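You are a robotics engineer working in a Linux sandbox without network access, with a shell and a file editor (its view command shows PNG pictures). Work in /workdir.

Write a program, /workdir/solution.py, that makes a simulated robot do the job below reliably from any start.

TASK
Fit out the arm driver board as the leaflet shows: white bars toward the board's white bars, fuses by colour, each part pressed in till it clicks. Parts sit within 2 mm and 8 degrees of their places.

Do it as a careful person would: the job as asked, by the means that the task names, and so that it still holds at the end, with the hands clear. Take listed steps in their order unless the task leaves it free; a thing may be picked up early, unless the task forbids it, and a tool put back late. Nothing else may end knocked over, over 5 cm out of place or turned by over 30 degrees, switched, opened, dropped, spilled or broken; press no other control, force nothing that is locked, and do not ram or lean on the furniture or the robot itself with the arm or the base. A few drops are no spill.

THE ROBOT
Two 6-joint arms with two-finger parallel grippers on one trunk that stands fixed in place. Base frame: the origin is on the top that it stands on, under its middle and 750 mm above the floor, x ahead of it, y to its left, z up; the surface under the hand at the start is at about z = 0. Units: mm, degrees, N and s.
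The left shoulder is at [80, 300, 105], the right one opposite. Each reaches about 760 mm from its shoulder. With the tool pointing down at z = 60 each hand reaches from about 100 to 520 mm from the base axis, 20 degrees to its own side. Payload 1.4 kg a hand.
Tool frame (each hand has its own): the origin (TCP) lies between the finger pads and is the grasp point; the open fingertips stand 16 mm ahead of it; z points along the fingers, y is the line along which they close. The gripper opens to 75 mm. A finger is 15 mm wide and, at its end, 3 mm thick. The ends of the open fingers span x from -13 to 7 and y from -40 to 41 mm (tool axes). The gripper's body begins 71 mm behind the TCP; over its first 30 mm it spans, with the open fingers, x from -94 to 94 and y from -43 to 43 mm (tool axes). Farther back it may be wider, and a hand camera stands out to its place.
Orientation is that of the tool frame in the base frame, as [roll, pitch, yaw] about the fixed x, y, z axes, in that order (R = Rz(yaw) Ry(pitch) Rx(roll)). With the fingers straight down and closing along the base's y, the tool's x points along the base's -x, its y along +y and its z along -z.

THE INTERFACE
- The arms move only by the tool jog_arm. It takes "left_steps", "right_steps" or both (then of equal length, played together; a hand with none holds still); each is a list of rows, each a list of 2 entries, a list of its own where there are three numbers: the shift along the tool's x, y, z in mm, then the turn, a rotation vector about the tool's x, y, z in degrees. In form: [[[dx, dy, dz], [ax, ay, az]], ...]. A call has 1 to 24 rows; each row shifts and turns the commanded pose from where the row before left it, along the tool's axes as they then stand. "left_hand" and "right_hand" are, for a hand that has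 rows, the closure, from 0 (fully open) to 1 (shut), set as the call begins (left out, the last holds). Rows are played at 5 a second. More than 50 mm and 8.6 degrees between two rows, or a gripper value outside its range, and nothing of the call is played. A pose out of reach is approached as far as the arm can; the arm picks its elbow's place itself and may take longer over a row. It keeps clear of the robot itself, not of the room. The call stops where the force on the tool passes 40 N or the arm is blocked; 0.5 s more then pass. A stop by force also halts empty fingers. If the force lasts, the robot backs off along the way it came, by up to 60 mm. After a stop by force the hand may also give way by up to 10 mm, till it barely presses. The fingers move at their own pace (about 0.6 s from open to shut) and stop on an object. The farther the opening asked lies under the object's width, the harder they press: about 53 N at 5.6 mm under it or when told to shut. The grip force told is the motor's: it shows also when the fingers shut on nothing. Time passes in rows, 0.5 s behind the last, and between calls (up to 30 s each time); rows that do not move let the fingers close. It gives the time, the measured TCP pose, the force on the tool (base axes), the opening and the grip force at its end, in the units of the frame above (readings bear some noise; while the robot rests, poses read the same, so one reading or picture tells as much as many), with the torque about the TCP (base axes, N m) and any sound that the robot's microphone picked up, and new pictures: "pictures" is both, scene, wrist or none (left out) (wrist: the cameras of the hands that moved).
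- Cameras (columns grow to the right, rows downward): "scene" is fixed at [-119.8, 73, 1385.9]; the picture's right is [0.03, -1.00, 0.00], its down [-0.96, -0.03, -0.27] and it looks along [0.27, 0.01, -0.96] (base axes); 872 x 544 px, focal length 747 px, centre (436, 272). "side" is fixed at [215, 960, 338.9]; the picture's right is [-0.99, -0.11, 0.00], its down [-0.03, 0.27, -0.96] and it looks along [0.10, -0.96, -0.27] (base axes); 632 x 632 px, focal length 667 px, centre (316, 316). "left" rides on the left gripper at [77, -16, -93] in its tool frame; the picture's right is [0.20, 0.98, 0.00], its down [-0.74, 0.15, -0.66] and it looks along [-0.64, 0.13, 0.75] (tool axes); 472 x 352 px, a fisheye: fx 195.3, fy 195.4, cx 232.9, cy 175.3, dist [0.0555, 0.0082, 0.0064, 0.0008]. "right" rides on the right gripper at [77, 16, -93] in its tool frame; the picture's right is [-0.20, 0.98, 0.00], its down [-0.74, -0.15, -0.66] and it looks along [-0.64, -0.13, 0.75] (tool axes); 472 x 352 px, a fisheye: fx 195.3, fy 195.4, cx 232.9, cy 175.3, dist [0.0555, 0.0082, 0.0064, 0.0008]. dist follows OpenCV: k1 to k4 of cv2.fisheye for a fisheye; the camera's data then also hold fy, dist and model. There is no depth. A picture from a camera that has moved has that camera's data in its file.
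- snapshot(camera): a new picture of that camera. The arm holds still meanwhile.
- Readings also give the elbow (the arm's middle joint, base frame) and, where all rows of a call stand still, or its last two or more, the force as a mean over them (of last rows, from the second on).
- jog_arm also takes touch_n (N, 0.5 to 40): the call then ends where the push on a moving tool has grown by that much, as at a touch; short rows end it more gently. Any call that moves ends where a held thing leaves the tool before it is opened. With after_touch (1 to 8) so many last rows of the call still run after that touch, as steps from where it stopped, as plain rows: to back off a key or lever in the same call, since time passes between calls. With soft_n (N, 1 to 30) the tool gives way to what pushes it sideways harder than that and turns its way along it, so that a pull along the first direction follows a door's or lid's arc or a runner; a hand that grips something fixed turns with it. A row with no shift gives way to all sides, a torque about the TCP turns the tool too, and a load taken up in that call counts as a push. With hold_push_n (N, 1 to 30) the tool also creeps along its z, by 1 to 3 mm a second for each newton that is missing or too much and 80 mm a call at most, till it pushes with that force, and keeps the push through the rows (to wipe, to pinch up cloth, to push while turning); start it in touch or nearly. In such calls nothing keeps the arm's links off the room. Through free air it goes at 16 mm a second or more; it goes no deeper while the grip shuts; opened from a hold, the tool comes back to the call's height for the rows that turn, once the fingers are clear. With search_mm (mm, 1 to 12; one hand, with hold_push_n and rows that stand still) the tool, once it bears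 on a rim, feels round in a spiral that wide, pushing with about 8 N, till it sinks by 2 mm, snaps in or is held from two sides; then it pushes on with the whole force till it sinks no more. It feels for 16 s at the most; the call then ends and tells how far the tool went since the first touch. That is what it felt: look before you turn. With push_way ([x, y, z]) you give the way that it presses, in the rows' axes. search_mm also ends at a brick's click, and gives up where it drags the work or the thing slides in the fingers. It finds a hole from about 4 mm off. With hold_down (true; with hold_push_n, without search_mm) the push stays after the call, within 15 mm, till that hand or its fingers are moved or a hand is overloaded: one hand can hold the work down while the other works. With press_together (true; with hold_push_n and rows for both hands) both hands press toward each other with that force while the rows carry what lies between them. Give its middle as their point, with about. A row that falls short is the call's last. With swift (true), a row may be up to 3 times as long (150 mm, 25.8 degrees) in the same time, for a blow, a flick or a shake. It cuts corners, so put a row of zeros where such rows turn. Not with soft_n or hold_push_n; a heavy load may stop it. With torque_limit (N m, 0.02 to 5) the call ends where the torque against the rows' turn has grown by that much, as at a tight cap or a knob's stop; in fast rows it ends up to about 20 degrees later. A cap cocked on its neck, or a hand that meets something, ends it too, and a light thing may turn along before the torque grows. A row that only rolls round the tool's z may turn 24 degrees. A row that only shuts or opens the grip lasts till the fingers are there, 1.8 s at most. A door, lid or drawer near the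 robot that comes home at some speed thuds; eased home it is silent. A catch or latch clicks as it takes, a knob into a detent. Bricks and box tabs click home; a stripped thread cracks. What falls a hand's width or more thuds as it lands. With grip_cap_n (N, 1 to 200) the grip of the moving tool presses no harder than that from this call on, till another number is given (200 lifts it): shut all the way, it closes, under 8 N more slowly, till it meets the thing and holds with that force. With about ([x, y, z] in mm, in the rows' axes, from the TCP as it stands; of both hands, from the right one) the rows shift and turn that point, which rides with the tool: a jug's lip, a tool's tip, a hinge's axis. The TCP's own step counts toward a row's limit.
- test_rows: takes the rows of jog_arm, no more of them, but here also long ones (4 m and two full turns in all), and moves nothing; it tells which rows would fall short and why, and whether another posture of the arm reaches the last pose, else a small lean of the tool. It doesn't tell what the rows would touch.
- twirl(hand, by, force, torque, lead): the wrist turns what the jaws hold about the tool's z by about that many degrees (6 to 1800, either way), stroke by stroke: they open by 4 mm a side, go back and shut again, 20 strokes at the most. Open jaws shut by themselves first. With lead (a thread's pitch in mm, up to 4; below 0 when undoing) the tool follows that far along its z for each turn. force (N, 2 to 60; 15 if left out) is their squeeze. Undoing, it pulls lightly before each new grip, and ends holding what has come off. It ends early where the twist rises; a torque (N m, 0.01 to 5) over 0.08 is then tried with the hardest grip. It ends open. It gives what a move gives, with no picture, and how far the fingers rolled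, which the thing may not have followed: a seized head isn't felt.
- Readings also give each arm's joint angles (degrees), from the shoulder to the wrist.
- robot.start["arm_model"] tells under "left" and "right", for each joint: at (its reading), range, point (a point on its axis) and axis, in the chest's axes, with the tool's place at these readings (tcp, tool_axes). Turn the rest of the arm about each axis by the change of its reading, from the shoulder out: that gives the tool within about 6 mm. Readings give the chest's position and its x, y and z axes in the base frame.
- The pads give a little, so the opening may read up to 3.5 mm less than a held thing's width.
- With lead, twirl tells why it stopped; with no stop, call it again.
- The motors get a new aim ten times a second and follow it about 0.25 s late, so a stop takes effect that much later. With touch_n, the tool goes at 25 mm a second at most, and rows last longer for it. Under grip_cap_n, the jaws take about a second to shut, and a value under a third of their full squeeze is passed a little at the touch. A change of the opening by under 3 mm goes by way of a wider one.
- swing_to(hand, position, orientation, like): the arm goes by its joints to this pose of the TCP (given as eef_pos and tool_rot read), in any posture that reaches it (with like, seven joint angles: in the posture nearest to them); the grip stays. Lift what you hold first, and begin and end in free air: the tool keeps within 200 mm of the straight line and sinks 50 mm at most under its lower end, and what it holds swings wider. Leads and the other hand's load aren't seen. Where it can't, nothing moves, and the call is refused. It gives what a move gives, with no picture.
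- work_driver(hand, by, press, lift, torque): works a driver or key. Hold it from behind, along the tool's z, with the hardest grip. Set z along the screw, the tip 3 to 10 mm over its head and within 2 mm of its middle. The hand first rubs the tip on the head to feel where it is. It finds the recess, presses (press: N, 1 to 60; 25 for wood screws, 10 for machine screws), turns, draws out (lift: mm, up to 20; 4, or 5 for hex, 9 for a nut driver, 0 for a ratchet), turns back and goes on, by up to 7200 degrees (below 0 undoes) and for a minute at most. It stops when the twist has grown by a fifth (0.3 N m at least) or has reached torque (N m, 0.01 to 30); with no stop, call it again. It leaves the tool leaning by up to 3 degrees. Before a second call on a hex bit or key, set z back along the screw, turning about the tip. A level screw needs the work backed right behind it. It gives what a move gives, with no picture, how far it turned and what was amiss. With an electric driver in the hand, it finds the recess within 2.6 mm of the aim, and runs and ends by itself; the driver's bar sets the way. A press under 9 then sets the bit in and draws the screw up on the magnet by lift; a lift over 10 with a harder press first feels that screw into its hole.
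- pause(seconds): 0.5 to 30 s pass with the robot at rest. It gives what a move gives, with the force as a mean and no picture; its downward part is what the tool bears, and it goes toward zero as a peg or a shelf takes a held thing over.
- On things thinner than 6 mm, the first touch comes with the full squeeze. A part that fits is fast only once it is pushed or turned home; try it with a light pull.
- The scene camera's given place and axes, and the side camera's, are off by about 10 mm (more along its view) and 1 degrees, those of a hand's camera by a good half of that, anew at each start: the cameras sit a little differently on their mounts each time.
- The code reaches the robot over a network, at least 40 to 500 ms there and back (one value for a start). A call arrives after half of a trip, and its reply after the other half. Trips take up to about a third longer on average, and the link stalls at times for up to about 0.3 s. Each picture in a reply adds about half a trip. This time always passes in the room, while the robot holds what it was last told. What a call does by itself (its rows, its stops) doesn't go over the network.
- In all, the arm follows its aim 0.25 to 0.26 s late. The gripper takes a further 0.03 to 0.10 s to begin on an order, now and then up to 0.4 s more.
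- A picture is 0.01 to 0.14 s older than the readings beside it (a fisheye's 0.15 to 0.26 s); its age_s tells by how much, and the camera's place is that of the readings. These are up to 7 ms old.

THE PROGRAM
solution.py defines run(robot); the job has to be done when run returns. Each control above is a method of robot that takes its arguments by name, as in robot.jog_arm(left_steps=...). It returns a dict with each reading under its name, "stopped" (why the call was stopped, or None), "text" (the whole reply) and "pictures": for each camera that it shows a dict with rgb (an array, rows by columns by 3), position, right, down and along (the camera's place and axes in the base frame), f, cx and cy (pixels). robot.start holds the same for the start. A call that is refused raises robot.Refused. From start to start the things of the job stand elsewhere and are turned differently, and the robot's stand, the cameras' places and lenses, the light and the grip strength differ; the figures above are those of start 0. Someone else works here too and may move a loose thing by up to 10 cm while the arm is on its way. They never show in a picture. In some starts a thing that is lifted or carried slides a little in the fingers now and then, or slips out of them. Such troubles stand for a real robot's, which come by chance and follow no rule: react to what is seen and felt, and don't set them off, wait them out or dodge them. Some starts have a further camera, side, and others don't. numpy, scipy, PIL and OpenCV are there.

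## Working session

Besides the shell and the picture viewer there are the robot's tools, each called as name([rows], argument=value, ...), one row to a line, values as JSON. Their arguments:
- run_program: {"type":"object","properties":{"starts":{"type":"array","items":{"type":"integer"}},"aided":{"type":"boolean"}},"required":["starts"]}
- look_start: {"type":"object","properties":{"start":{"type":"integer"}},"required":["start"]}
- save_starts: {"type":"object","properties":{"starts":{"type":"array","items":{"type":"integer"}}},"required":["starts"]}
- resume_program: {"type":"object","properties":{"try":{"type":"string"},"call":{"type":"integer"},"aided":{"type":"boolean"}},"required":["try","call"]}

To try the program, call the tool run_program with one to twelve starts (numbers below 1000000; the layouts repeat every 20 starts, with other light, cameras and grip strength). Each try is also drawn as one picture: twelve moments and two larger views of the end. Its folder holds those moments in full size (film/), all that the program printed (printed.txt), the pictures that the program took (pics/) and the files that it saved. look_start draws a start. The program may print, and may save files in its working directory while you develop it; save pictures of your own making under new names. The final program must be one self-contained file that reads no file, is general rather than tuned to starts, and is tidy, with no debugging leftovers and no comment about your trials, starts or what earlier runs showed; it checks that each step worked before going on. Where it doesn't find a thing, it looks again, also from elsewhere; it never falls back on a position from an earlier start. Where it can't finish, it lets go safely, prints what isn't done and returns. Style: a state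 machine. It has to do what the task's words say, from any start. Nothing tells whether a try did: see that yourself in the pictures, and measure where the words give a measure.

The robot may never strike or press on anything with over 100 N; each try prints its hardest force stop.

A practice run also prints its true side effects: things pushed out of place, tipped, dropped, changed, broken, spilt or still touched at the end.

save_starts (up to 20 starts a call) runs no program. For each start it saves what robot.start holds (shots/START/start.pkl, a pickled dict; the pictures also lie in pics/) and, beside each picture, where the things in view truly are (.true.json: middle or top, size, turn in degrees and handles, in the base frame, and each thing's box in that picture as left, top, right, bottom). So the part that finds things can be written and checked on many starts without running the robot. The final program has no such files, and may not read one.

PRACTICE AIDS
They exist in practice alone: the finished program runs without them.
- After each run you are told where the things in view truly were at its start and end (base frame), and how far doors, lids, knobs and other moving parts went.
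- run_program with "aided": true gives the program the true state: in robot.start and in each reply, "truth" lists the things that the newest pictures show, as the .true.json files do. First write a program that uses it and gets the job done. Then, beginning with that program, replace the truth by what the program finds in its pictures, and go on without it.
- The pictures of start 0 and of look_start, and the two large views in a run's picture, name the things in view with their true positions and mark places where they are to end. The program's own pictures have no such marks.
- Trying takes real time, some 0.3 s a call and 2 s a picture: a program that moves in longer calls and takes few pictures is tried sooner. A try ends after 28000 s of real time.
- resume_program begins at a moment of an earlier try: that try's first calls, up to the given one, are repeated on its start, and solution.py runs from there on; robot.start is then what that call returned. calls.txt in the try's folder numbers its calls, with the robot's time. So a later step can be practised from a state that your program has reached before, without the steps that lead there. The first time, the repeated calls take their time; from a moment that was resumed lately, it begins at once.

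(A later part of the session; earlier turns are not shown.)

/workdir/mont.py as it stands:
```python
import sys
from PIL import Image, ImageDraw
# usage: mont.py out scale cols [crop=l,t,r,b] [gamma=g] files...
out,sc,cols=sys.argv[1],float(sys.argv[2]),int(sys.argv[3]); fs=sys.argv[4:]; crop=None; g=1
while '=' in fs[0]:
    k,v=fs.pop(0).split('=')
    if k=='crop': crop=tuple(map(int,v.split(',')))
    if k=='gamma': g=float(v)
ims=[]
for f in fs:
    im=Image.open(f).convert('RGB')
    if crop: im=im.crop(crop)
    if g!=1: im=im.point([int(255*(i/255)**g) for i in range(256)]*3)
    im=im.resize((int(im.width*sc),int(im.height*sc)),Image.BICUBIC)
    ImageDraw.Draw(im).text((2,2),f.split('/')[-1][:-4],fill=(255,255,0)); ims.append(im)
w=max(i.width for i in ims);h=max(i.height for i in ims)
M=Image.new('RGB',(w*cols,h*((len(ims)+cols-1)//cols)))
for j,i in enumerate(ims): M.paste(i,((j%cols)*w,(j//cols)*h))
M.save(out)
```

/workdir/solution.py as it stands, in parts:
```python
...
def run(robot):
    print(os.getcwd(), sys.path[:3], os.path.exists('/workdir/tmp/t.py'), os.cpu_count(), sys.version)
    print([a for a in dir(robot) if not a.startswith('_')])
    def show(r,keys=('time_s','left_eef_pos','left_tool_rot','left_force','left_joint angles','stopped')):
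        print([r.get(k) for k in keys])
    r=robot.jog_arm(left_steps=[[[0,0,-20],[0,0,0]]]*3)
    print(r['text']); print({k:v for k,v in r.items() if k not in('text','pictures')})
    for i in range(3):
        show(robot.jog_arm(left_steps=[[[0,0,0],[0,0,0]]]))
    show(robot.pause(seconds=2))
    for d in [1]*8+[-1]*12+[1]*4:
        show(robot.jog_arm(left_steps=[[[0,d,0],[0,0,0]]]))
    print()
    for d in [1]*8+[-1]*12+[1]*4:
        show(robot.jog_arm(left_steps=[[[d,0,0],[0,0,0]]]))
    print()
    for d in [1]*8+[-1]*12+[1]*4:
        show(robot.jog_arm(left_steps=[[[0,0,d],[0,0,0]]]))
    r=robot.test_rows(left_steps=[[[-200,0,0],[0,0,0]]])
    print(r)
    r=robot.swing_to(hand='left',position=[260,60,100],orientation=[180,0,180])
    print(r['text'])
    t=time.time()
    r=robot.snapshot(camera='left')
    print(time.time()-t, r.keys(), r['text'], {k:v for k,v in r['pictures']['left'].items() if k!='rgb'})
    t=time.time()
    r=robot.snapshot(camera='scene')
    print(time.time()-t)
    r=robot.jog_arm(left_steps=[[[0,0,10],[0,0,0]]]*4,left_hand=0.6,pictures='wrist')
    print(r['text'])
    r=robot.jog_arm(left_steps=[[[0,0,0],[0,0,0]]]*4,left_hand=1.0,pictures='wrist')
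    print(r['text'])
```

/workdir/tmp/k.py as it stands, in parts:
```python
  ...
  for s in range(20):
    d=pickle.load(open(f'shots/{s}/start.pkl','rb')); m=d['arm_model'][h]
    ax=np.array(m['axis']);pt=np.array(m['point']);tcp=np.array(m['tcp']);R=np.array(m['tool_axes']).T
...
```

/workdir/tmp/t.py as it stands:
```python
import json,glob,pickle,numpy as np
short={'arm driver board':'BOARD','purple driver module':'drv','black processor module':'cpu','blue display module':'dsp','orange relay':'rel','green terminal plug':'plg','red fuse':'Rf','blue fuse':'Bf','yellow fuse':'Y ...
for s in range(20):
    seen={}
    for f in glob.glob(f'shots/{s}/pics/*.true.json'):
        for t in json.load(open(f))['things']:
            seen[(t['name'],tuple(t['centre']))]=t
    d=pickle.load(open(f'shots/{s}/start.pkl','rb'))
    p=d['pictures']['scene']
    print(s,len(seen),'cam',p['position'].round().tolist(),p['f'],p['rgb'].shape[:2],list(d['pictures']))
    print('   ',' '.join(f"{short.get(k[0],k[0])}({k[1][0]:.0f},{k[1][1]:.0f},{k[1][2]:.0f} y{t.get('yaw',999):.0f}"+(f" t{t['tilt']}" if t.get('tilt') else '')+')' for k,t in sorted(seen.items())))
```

```bash
mkdir -p /workdir/dev; cd /workdir/dev; cat > base.py <<'E'
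import numpy as np, pickle, time
from scipy.spatial.transform import Rotation
np.set_printoptions(precision=2,suppress=True,linewidth=160)
SIDES=('left','right')
BASE={'left':np.array([60.,300.,0.]),'right':np.array([60.,-300.,0.])}
DOWN=np.diag([-1.,1.,-1.])
LIM=np.radians([[-148,148],[-88,118],[-88,85],[-178,-2],[-88,88],[-118,118]])
def rot(axis,a):
    a=np.asarray(a,float); c,s=np.cos(a),np.sin(a); R=np.zeros(a.shape+(3,3)); i,j=(axis+1)%3,(axis+2)%3
    R[...,axis,axis]=1; R[...,i,i]=c; R[...,j,j]=c; R[...,i,j]=-s; R[...,j,i]=s; return R
def pose(R=np.eye(3),p=(0,0,0)):
    R=np.asarray(R,float); p=np.asarray(p,float)
    T=np.zeros(np.broadcast_shapes(R.shape[:-2],p.shape[:-1])+(4,4)); T[...,:3,:3]=R; T[...,:3,3]=p; T[...,3,3]=1; return T
def inv(T):
    R=np.swapaxes(T[...,:3,:3],-1,-2); return pose(R,-(R@T[...,:3,3:])[...,0])
def exp6(v): return pose(Rotation.from_rotvec(v[3:]).as_matrix(),v[:3])
def log6(T): return np.r_[T[:3,3],Rotation.from_matrix(T[:3,:3]).as_rotvec()]
def d6(T): return log6(T)*[1,1,1,57.3,57.3,57.3]
def app(T,P): return np.asarray(P)@np.swapaxes(T[...,:3,:3],-1,-2)+T[...,None,:3,3] if T.ndim>2 else np.asarray(P)@T[:3,:3].T+T[:3,3]
AX=(2,1,1,1,0,2); OFF=((0,0,105),(20,0,0),(0,0,264),(245,0,60),(0,0,-74),(0,0,0))
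def links(side,q):
    q=np.asarray(q,float); T=pose(p=BASE[side]); out=[]
    for j in range(6):
        T=T@pose(rot(AX[j],q[...,j]),OFF[j]); out.append(T)
    out.append(T@pose(DOWN,(-44,0,-166.3))); return out
def fk(side,q): return links(side,q)[-1]
def ik(side,T):
    R=T[...,:3,:3]; W=T[...,:3,3]-R@np.array([44,0,166.3])-BASE[side]
    q1=np.arctan2(W[...,1],W[...,0]); M=rot(2,-q1)@R@DOWN
    q5=-np.arcsin(np.clip(M[...,1,2],-1,1)); ph=np.arctan2(M[...,0,2],M[...,2,2]); q6=np.arctan2(M[...,1,0],M[...,1,1])
    r=np.hypot(W[...,0],W[...,1])-20+74*np.sin(ph); h=W[...,2]-105+74*np.cos(ph)
    d=np.hypot(r,h); L1,L2=264,np.hypot(245,60)
    c=(d*d+L1*L1-L2*L2)/(2*d*L1); q2=np.arctan2(r,h)-np.arccos(np.clip(c,-1,1))
    q23=np.arctan2(60,245)-np.arctan2(h-L1*np.cos(q2),r-L1*np.sin(q2))
    q=np.stack([q1,q2,q23-q2,ph-q23,q5,q6],-1)
    margin=np.minimum(np.minimum(q-LIM[:,0],LIM[:,1]-q).min(-1),(L1+L2-d)/200)
    return q,margin
def read_pose(r,side): return pose(Rotation.from_euler('xyz',r[side+'_tool_rot'],degrees=True).as_matrix(),r[side+'_eef_pos'])
def read_q(r,side):
    a=np.array(r[side+'_joint angles'])[[0,1,3,4,5,6]]-[0,0,90,90,90,0]
    return np.radians(a*([-1,1,1,1,1,1] if side=='left' else [1,1,1,1,-1,-1]))
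def cam_pose(p): return pose(np.array([p['right'],p['down'],p['along']]).T,p['position'])
def tool(p,yaw=0,pitch=0,roll=0):
    return pose(rot(2,np.radians(yaw))@rot(1,np.radians(pitch))@rot(0,np.radians(roll))@DOWN,p)
HAND=np.array([[x,y,z] for x in(-94,0) for y in(-50,50) for z in(-71,-100)]+[[x,y,16] for x in(-13,7) for y in(-40,40)]+[[90,y,-85] for y in(-28,28)]+[[-70,y,-40] for y in (-60,60)])
class Dev:
    def __init__(s,robot):
        s.robot=robot; s.r=robot.start; s.log=[]; s.cmd={h:read_pose(s.r,h) for h in SIDES}; s.truth=s.r.get('truth')
    def call(s,name,**k):
        r=getattr(s.robot,name)(**k)
        if 'time_s' in r: s.r=r
        if r.get('truth'): s.truth=r['truth']
        return r
    def T(s,h): return read_pose(s.r,h)
    def rows(s,h,Ts,**k):
        rows=[];C=s.cmd[h]
        for T in Ts:
            v=log6(inv(C)@T); rows.append([v[:3].tolist(),np.degrees(v[3:]).tolist()]); C=T
        for i in range(0,len(rows),24):
            r=s.call('jog_arm',**{h+'_steps':rows[i:i+24]},**k)
            bad=[x for x in r if 'reach' in x]
            if r['stopped'] or bad:
                print('  stop',r['stopped'],[r[x] for x in bad]); s.cmd[h]=s.T(h); return r
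        s.cmd[h]=C; return r
    def line(s,h,T,step=45,**k):
        v=log6(inv(s.cmd[h])@T); n=int(max(np.linalg.norm(v[:3])/step,np.linalg.norm(v[3:])/.14))+1
        return s.rows(h,[s.cmd[h]@exp6(v*(i+1)/n) for i in range(n)],**k)
    def path(s,h,T):
        a=ik(h,s.cmd[h])[0]; b,m=ik(h,T); n=1
        while True:
            Ts=fk(h,a+(b-a)*np.linspace(0,1,n+1)[:,None]); D=[log6(inv(Ts[i])@Ts[i+1]) for i in range(n)]
            if all(np.linalg.norm(d[:3])<45 and np.linalg.norm(d[3:])<.14 for d in D): return Ts
            n+=1
    def joint(s,h,T,**k): return s.rows(h,s.path(h,T)[1:],**k)
    def snap(s,cam,tag=''):
        r=s.call('snapshot',camera=cam); p=r['pictures'][cam]
        s.log.append(dict(cam=cam,tag=tag,pic=p,r={k:v for k,v in s.r.items() if k not in('pictures','text','arm_model','truth')},truth=r.get('truth'),cmd=dict(s.cmd)))
        return p
    def save(s): pickle.dump(s.log,open('log.pkl','wb'))
E
cat > e1.py <<'E'
from base import *
def run(robot):
    d=Dev(robot); r=robot.start
    for h in SIDES: print(h,np.degrees(read_q(r,h)),np.degrees(ik(h,read_pose(r,h))[0]),d6(inv(read_pose(r,h))@fk(h,read_q(r,h))))
    cp=cam_pose(r['pictures']['side']); h='left'
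    # gripper in front of the side camera
    d.joint(h,tool([380,420,170],20,-20))
    c=app(cp,[-40,40,270])
    for z,y in [(-cp[:3,0],cp[:3,2]),(-cp[:3,0],cp[:3,1]),(-cp[:3,0],-cp[:3,1]),(-cp[:3,0],-cp[:3,2]),(cp[:3,1],cp[:3,2]),(cp[:3,1],-cp[:3,2]),(cp[:3,1],cp[:3,0]),(cp[:3,1],-cp[:3,0]),(-cp[:3,2],cp[:3,0]),(-cp[:3,2],-cp[:3,0])]:
        T=pose(np.array([np.cross(y,z),y,z]).T,c); q,m=ik(h,T); print(c,np.degrees(q),np.degrees(m))
        if m<0.02: continue
        d.joint(h,T,left_hand=0); d.call('pause',seconds=.5); d.snap('side','open')
        d.rows(h,[T]*3,left_hand=1); d.snap('side','shut')
    d.joint(h,tool([380,420,170],20,-20),left_hand=0)
    d.snap('side','far')
    d.joint(h,tool([150,650,70],110,10))
    for g in (0,.2,.4,.6,.8,1):
        d.rows(h,[d.cmd[h]]*3,left_hand=g); d.snap(h,'fingers')
    d.snap('side','far')
    d.joint(h,tool([300,550,170],60,-20),left_hand=0)
    d.joint(h,tool([380,420,170],20,-20),left_hand=0)
    rng=np.random.default_rng(0)
    for h in SIDES:
        n=0
        while n<45:
            B=np.array([t for t in d.truth if 'board' in t['name']][0]['centre']) if any('arm driver' in t['name'] for t in d.truth) else B
            p=B+[rng.uniform(-160,110),rng.uniform(-170,170),rng.uniform(50,170)]
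            T=tool(p,rng.uniform(-150,150),rng.uniform(-45,45),rng.uniform(-30,30)); q,m=ik(h,T)
            if m<.05: continue
            cam=T@pose(p=[77,0,-93]); v=app(inv(cam),B); dist=np.linalg.norm(v)
            if v@[-.64,0,.75]<dist*.8 or v@[-.64,0,.75]>0 and v[0]/v[2]<-.9: continue
            P=app(d.path(h,T),HAND)
            if P[...,2].min()<55 or P[...,0].max()>500 or np.hypot(P[...,0],P[...,1]).min()<130: continue
            W=links(h,q)[4][:3,3]
            if W[0]>450 or W[1]*(1 if h=='left' else -1)<-120: continue
            d.joint(h,T); d.call('pause',seconds=.5); d.snap(h,'board'); n+=1
            if n%9==0: d.snap('scene','board')
        d.joint(h,tool([300,300 if h=='left' else -300,170],0,-20))
        d.joint(h,tool([250,520 if h=='left' else -520,170],50 if h=='left' else -50,-20))
    d.snap('scene','clear'); d.snap('side','clear')
    d.save()
E
cat > /workdir/use.sh <<'E'
#!/bin/bash
printf "import sys\nsys.path.insert(0,'/workdir/dev')\nfrom $1 import run\n" > /workdir/solution.py
E
chmod +x /workdir/use.sh; /workdir/use.sh e1
```

```text
(no output)
```

run_program(starts=[0], aided=true)

```text
start 0: the program ran to its end; ended at 465 s after 326 calls; force stops 0; side effects: none; picture: runs/004_start0/film.png
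truly, at the start (base frame, mm): arm driver board middle [333.0, 114.0, 13.0], turned 14.0 degrees; purple driver module middle [167.0, 403.0, 14.0], turned 77.0 degrees; purple driver module middle [536.0, 371.0, 14.0], turned 12.0 degrees; purple driver module middle [389.0, 256.0, 19.0], turned -28.0 degrees; purple driver module middle [329.0, 274.0, 18.0], turned -4.0 degrees; black processor module middle [486.0, 98.0, 8.0], turned -82.0 degrees; blue display module middle [480.0, 425.0, 12.0], turned -136.0 degrees; orange relay middle [464.0, -214.0, 21.0], turned 90.0 degrees; green terminal plug middle [379.0, -69.0, 16.0], turned -9.0 degrees; orange relay middle [167.0, -188.0, 17.0], turned 105.0 degrees; green terminal plug middle [242.0, -157.0, 16.0], turned -126.0 degrees; red fuse middle [232.0, -121.0, 6.0], turned -131.0 degrees; blue fuse middle [235.0, -298.0, 6.0], turned -1.0 degrees; yellow fuse middle [314.0, -67.0, 6.0], turned 132.0 degrees; modules tray middle [360.0, 375.0, 21.0], turned -90.0 degrees; fuses and relays tray middle [360.0, -175.0, 21.0], turned -90.0 degrees
truly, at the end (base frame, mm): arm driver board middle [333.0, 114.0, 13.0], turned 14.0 degrees; purple driver module middle [167.0, 403.0, 14.0], turned 77.0 degrees; purple driver module middle [536.0, 371.0, 14.0], turned 12.0 degrees; purple driver module middle [389.0, 256.0, 19.0], turned -28.0 degrees; purple driver module middle [329.0, 274.0, 18.0], turned -4.0 degrees; black processor module middle [486.0, 98.0, 8.0], turned -82.0 degrees; blue display module middle [480.0, 425.0, 12.0], turned -136.0 degrees; orange relay middle [464.0, -214.0, 21.0], turned 90.0 degrees; green terminal plug middle [379.0, -69.0, 16.0], turned -9.0 degrees; orange relay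 middle [167.0, -188.0, 17.0], turned 105.0 degrees; green terminal plug middle [242.0, -157.0, 16.0], turned -126.0 degrees; red fuse middle [232.0, -121.0, 6.0], turned -131.0 degrees; blue fuse middle [235.0, -298.0, 6.0], turned -1.0 degrees; yellow fuse middle [314.0, -67.0, 6.0], turned 132.0 degrees; red lead middle [272.0, -549.0, 7.0]; blue lead middle [190.0, -548.0, 7.0]
left [ -0.6  24.8 -13.1 -11.4  -0.8   0.9] [ -0.64  24.81 -13.14 -11.38  -0.8    0.94] [ 0.09  0.25  0.11 -0.    0.01 -0.  ]
right [  0.5  25.2 -16.8  -7.6   0.5  -0.8] [  0.53  25.18 -16.8   -7.59   0.51  -0.83] [-0.07 -0.2   0.11  0.01  0.01  0.  ]
[281.3  717.08 226.22] [  82.43   27.55   24.17 -141.72  -76.31  164.04] -46.044726985502216
[281.3  717.08 226.22] [  83.35   26.96   10.65 -127.61  -77.23   74.05] 10.769438099216917
[281.3  717.08 226.22] [  80.39   13.91   35.53 -139.45  -74.27 -105.95] 12.048480723740367
[281.3  717.08 226.22] [  81.59   13.8    21.56 -125.36  -75.47  -15.96] 12.529961571980937
[281.3  717.08 226.22] [ 63.56  40.42 -63.74   9.77   8.51 121.55] -11.765396968837141
[281.3  717.08 226.22] [ 54.35  50.43 -76.24  13.77  10.55 -49.34] -15.773862062146684
[281.3  717.08 226.22] [ 61.82  49.81 -76.24  13.14   8.91  33.27] -15.139367473513847
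[281.3  717.08 226.22] [  55.01   33.4   -48.3     2.74   10.42 -139.99] -21.993903790461697
[281.3  717.08 226.22] [  45.76   14.82   40.6  -169.57   47.77  -18.36] 8.431473958742238
[281.3  717.08 226.22] [  48.73   32.86   40.41 -186.17   45.05  163.36] -45.35786750731093
```

```bash
cd /workdir; ls runs/004_start0/pics/*side.png; python3 mont.py tmp/a.png 0.9 3 gamma=0.6 $(ls runs/004_start0/pics/*side.png | sed -n 2,10p)
```

```text
runs/004_start0/pics/000_side.png
runs/004_start0/pics/005_side.png
runs/004_start0/pics/007_side.png
runs/004_start0/pics/011_side.png
runs/004_start0/pics/013_side.png
runs/004_start0/pics/017_side.png
runs/004_start0/pics/019_side.png
runs/004_start0/pics/023_side.png
runs/004_start0/pics/025_side.png
runs/004_start0/pics/028_side.png
runs/004_start0/pics/044_side.png
runs/004_start0/pics/364_side.png
```

View /workdir/tmp/a.png

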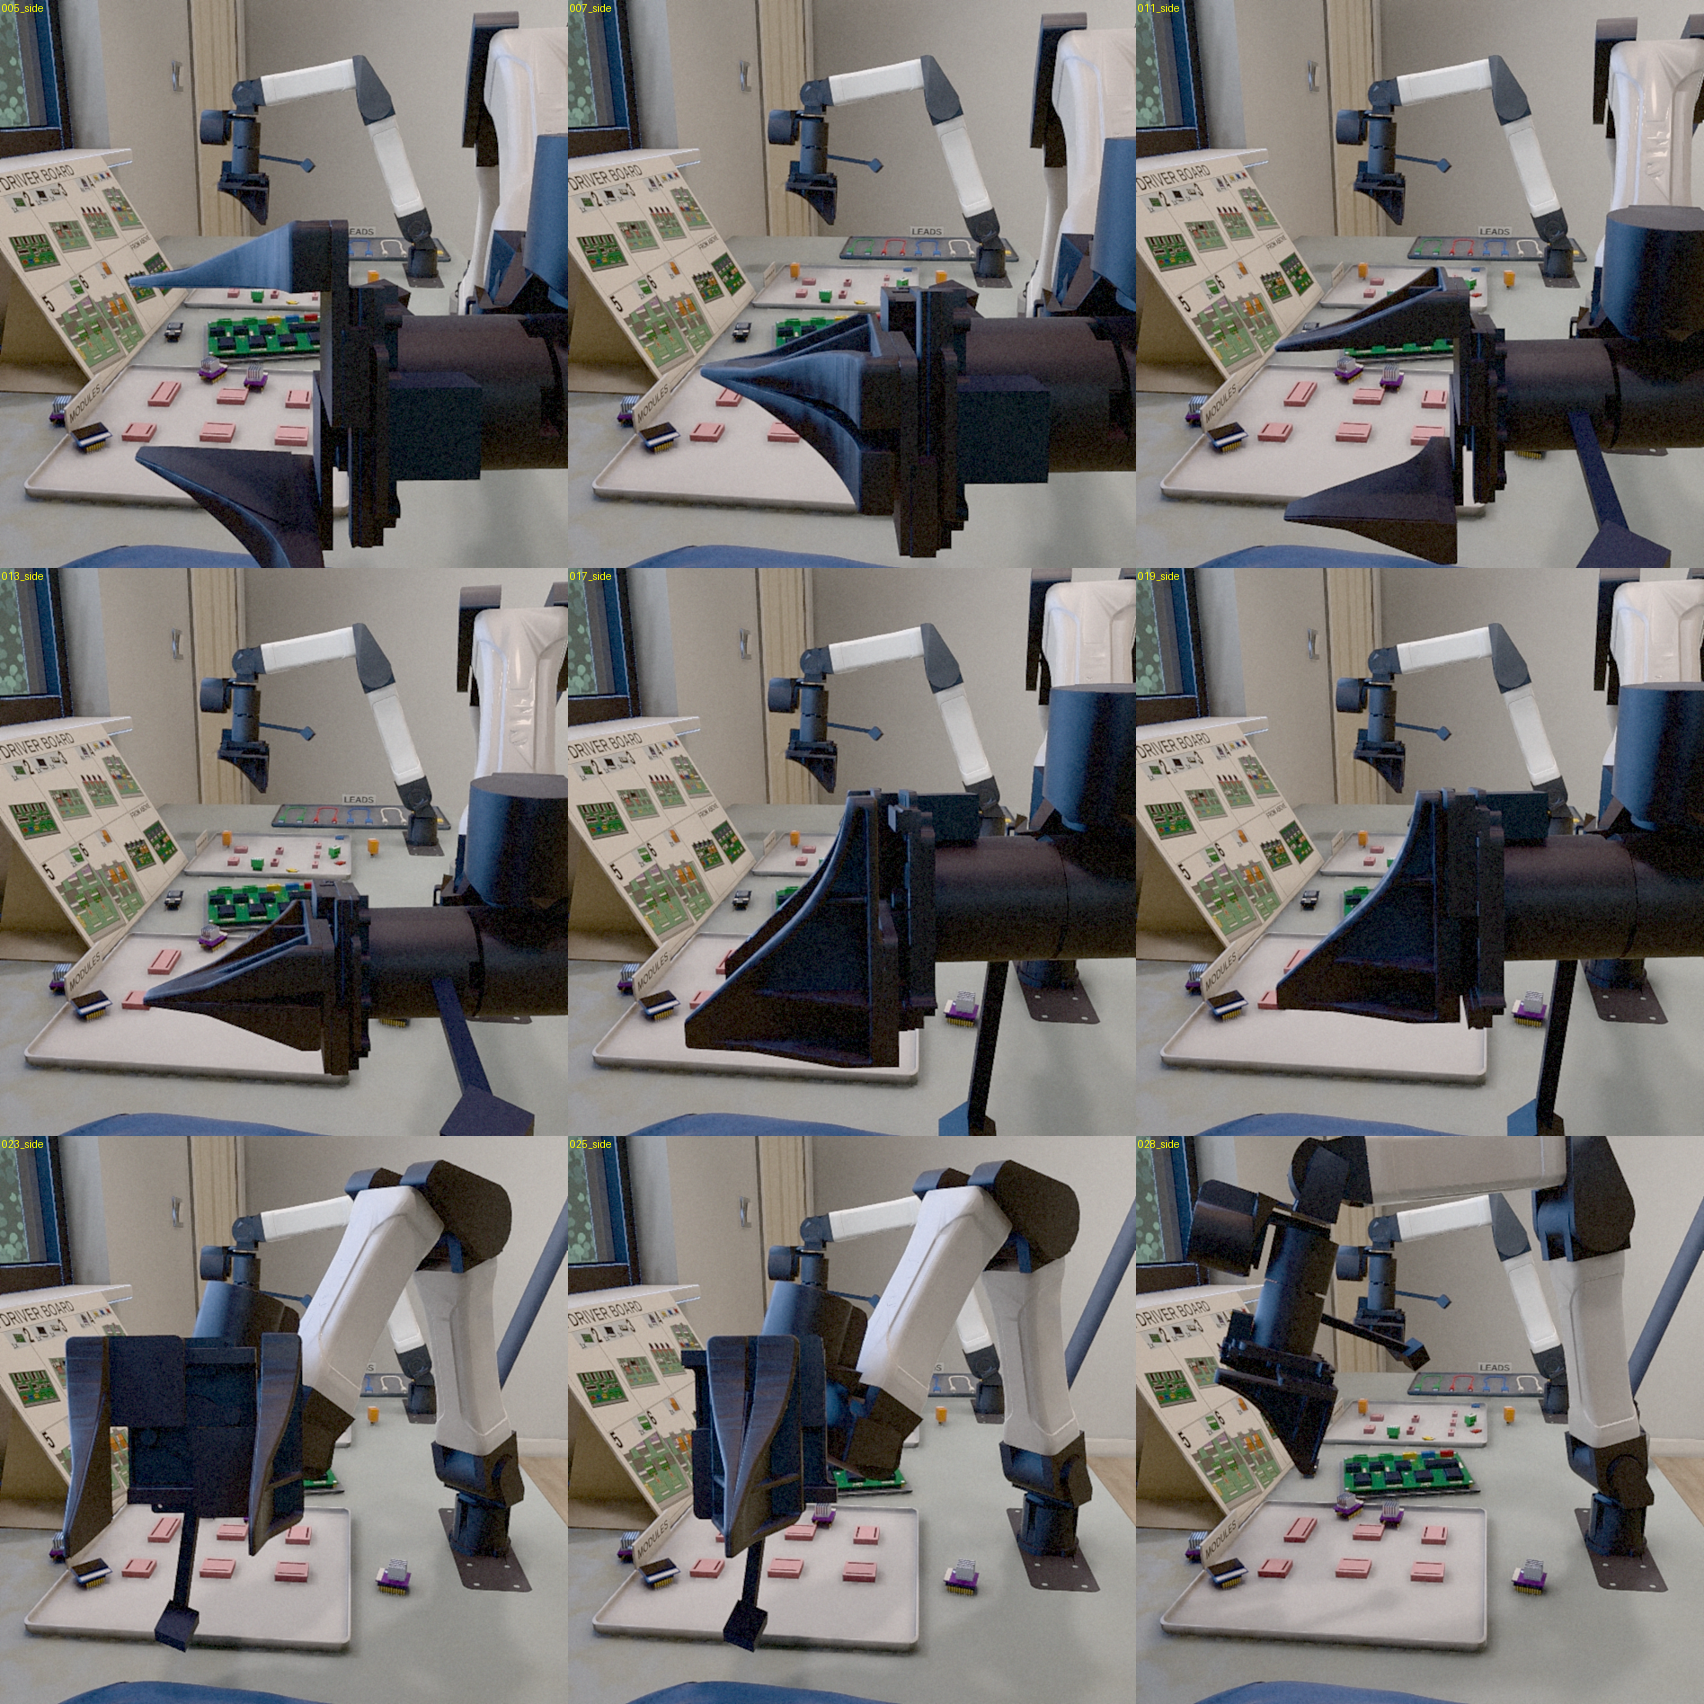

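```bash
cd /workdir/dev; cat > viz.py <<'E'
from base import *
import cv2
def project(p,P):
    P=np.asarray(P,float)
    if 'dist' not in p: return P[...,:2]/P[...,2:]*p['f']+[p['cx'],p['cy']]
    r=np.hypot(P[...,0],P[...,1])+1e-9; t=np.arctan2(r,P[...,2]); k=p['dist']; t2=t*t
    s=t*(1+t2*(k[0]+t2*(k[1]+t2*(k[2]+t2*k[3]))))/r
    return P[...,:2]*s[...,None]*[p['f'],p['fy']]+[p['cx'],p['cy']]
def rectify(p,Tcp,ur,vr,sc,gamma=1,grid=10):
    """Tcp: plane frame in the camera; u right, v down"""
    u=np.arange(ur[0],ur[1],1/sc); v=np.arange(vr[0],vr[1],1/sc); U,V=np.meshgrid(u,v)
    px=project(p,app(Tcp,np.stack([U,V,0*U],-1))).astype(np.float32)
    im=cv2.remap(p['rgb'],px[...,0],px[...,1],cv2.INTER_CUBIC); im=(255*(im/255.)**gamma).astype(np.uint8)
    if grid:
        o=im.copy()
        for a in range(int(np.ceil(ur[0]/grid))*grid,ur[1],grid):
            x=int((a-ur[0])*sc); cv2.line(o,(x,0),(x,9999),(255,255,0),1); cv2.putText(im,str(a),(x+1,10),0,.35,(255,255,0))
        for a in range(int(np.ceil(vr[0]/grid))*grid,vr[1],grid):
            y=int((a-vr[0])*sc); cv2.line(o,(0,y),(9999,y),(255,255,0),1); cv2.putText(im,str(a),(0,y-1),0,.35,(255,255,0))
        im=cv2.addWeighted(im,.7,o,.3,0)
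    return im
def save(name,ims,cols=None):
    if not isinstance(ims,list): ims=[ims]
    cols=cols or len(ims); h=max(i.shape[0] for i in ims); w=max(i.shape[1] for i in ims)
    M=np.zeros((h*((len(ims)+cols-1)//cols),w*cols,3),np.uint8)
    for j,i in enumerate(ims): M[j//cols*h:j//cols*h+i.shape[0],j%cols*w:j%cols*w+i.shape[1]]=np.clip(i,0,255)
    cv2.imwrite('/workdir/tmp/'+name+'.png',M[...,::-1])
E
cat > /workdir/tmp/f.py <<'E'
import sys; sys.path.insert(0,'/workdir/dev')
from viz import *
L=pickle.load(open('/workdir/runs/004_start0/log.pkl','rb'))
XZ=pose(np.array([[1,0,0],[0,0,1],[0,-1,0]]).T); YZ=pose(np.array([[0,1,0],[0,0,1],[1,0,0]]).T)
ims=[]
for i,F,ur in[(5,XZ,(-105,35)),(0,YZ,(-70,70)),(1,YZ,(-70,70)),(3,YZ,(-70,70))]:
    e=L[i]; T=inv(cam_pose(e['pic']))@read_pose(e['r'],'left'); print(inv(T)[:3,3],e['r']['left_finger_gap'])
    ims.append(rectify(e['pic'],T@F,ur,(-95,35),5.5,.6))
save('a',ims,2)
E
python3 /workdir/tmp/f.py
```

```text
[-60.07 273.29 -42.47] 0.0
[-267.12  -21.    -38.93] 75.0
[-267.49  -22.49  -38.53] 0.0
[267.24  51.   -39.94] 0.0
```

View /workdir/tmp/a.png

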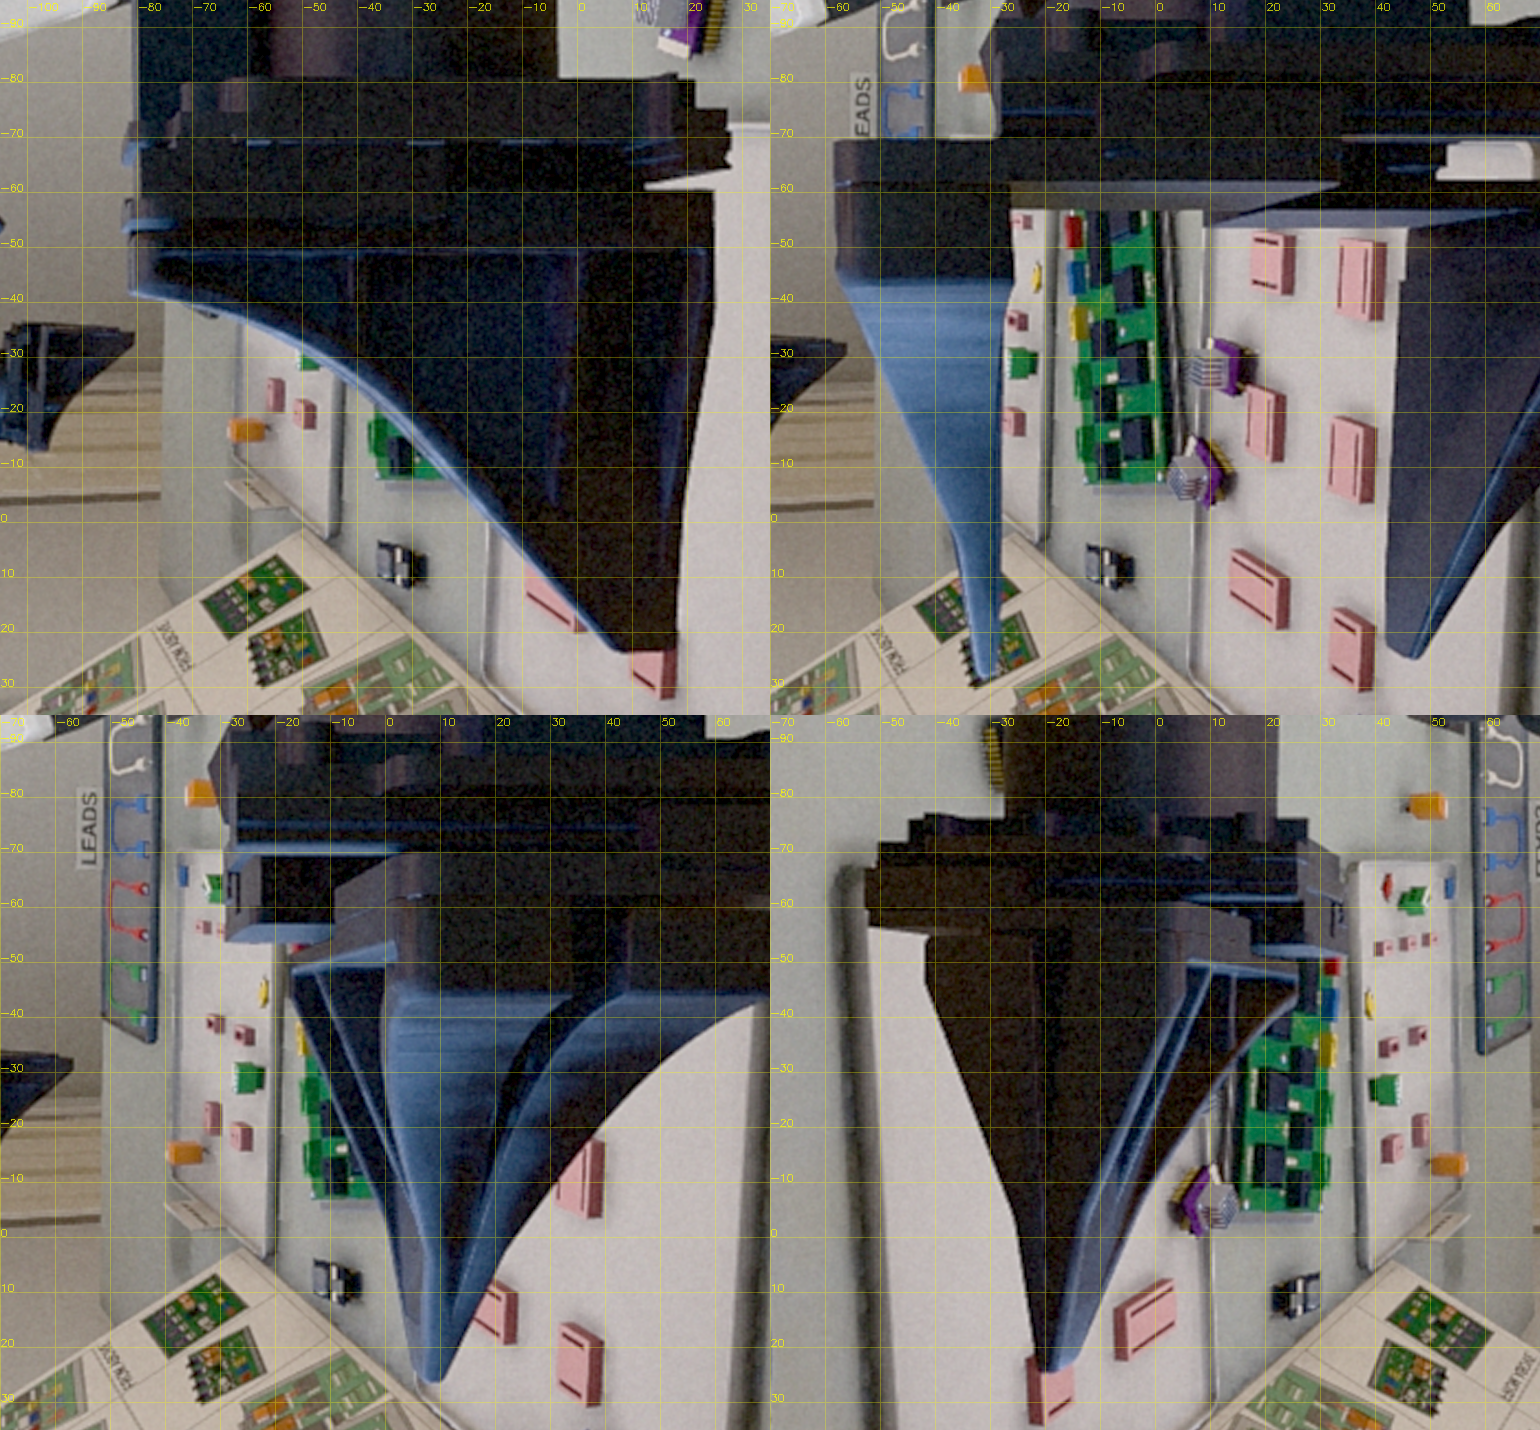

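```bash
cd /workdir
cat > tmp/f.py <<'E'
import sys,json; sys.path.insert(0,'/workdir/dev')
from viz import *
ims=[]
for s in (16,8,12,14):
    d=pickle.load(open(f'/workdir/shots/{s}/start.pkl','rb')); p=d['pictures']['scene']
    t=[t for t in json.load(open(f'/workdir/shots/{s}/pics/000_scene.true.json'))['things'] if 'board' in t['name']][0]
    B=pose(rot(2,np.radians(t['yaw'])),t['centre']); T=inv(cam_pose(p))@B
    c=project(p,T[:3,3]); b=np.array(t['box']); o=(b[:2]+b[2:])/2-c; print(s,o); p=dict(p,cx=p['cx']+o[0],cy=p['cy']+o[1])
    ims.append(rectify(p,T@pose(rot(0,np.pi)),(-105,105),(-80,80),4.2,.8))
save('a',ims,2)
E
python3 tmp/f.py
```

```text
16 [-18.17  -6.5 ]
8 [-8.6   6.67]
12 [-2.1  14.67]
14 [-4.52 -2.53]
```

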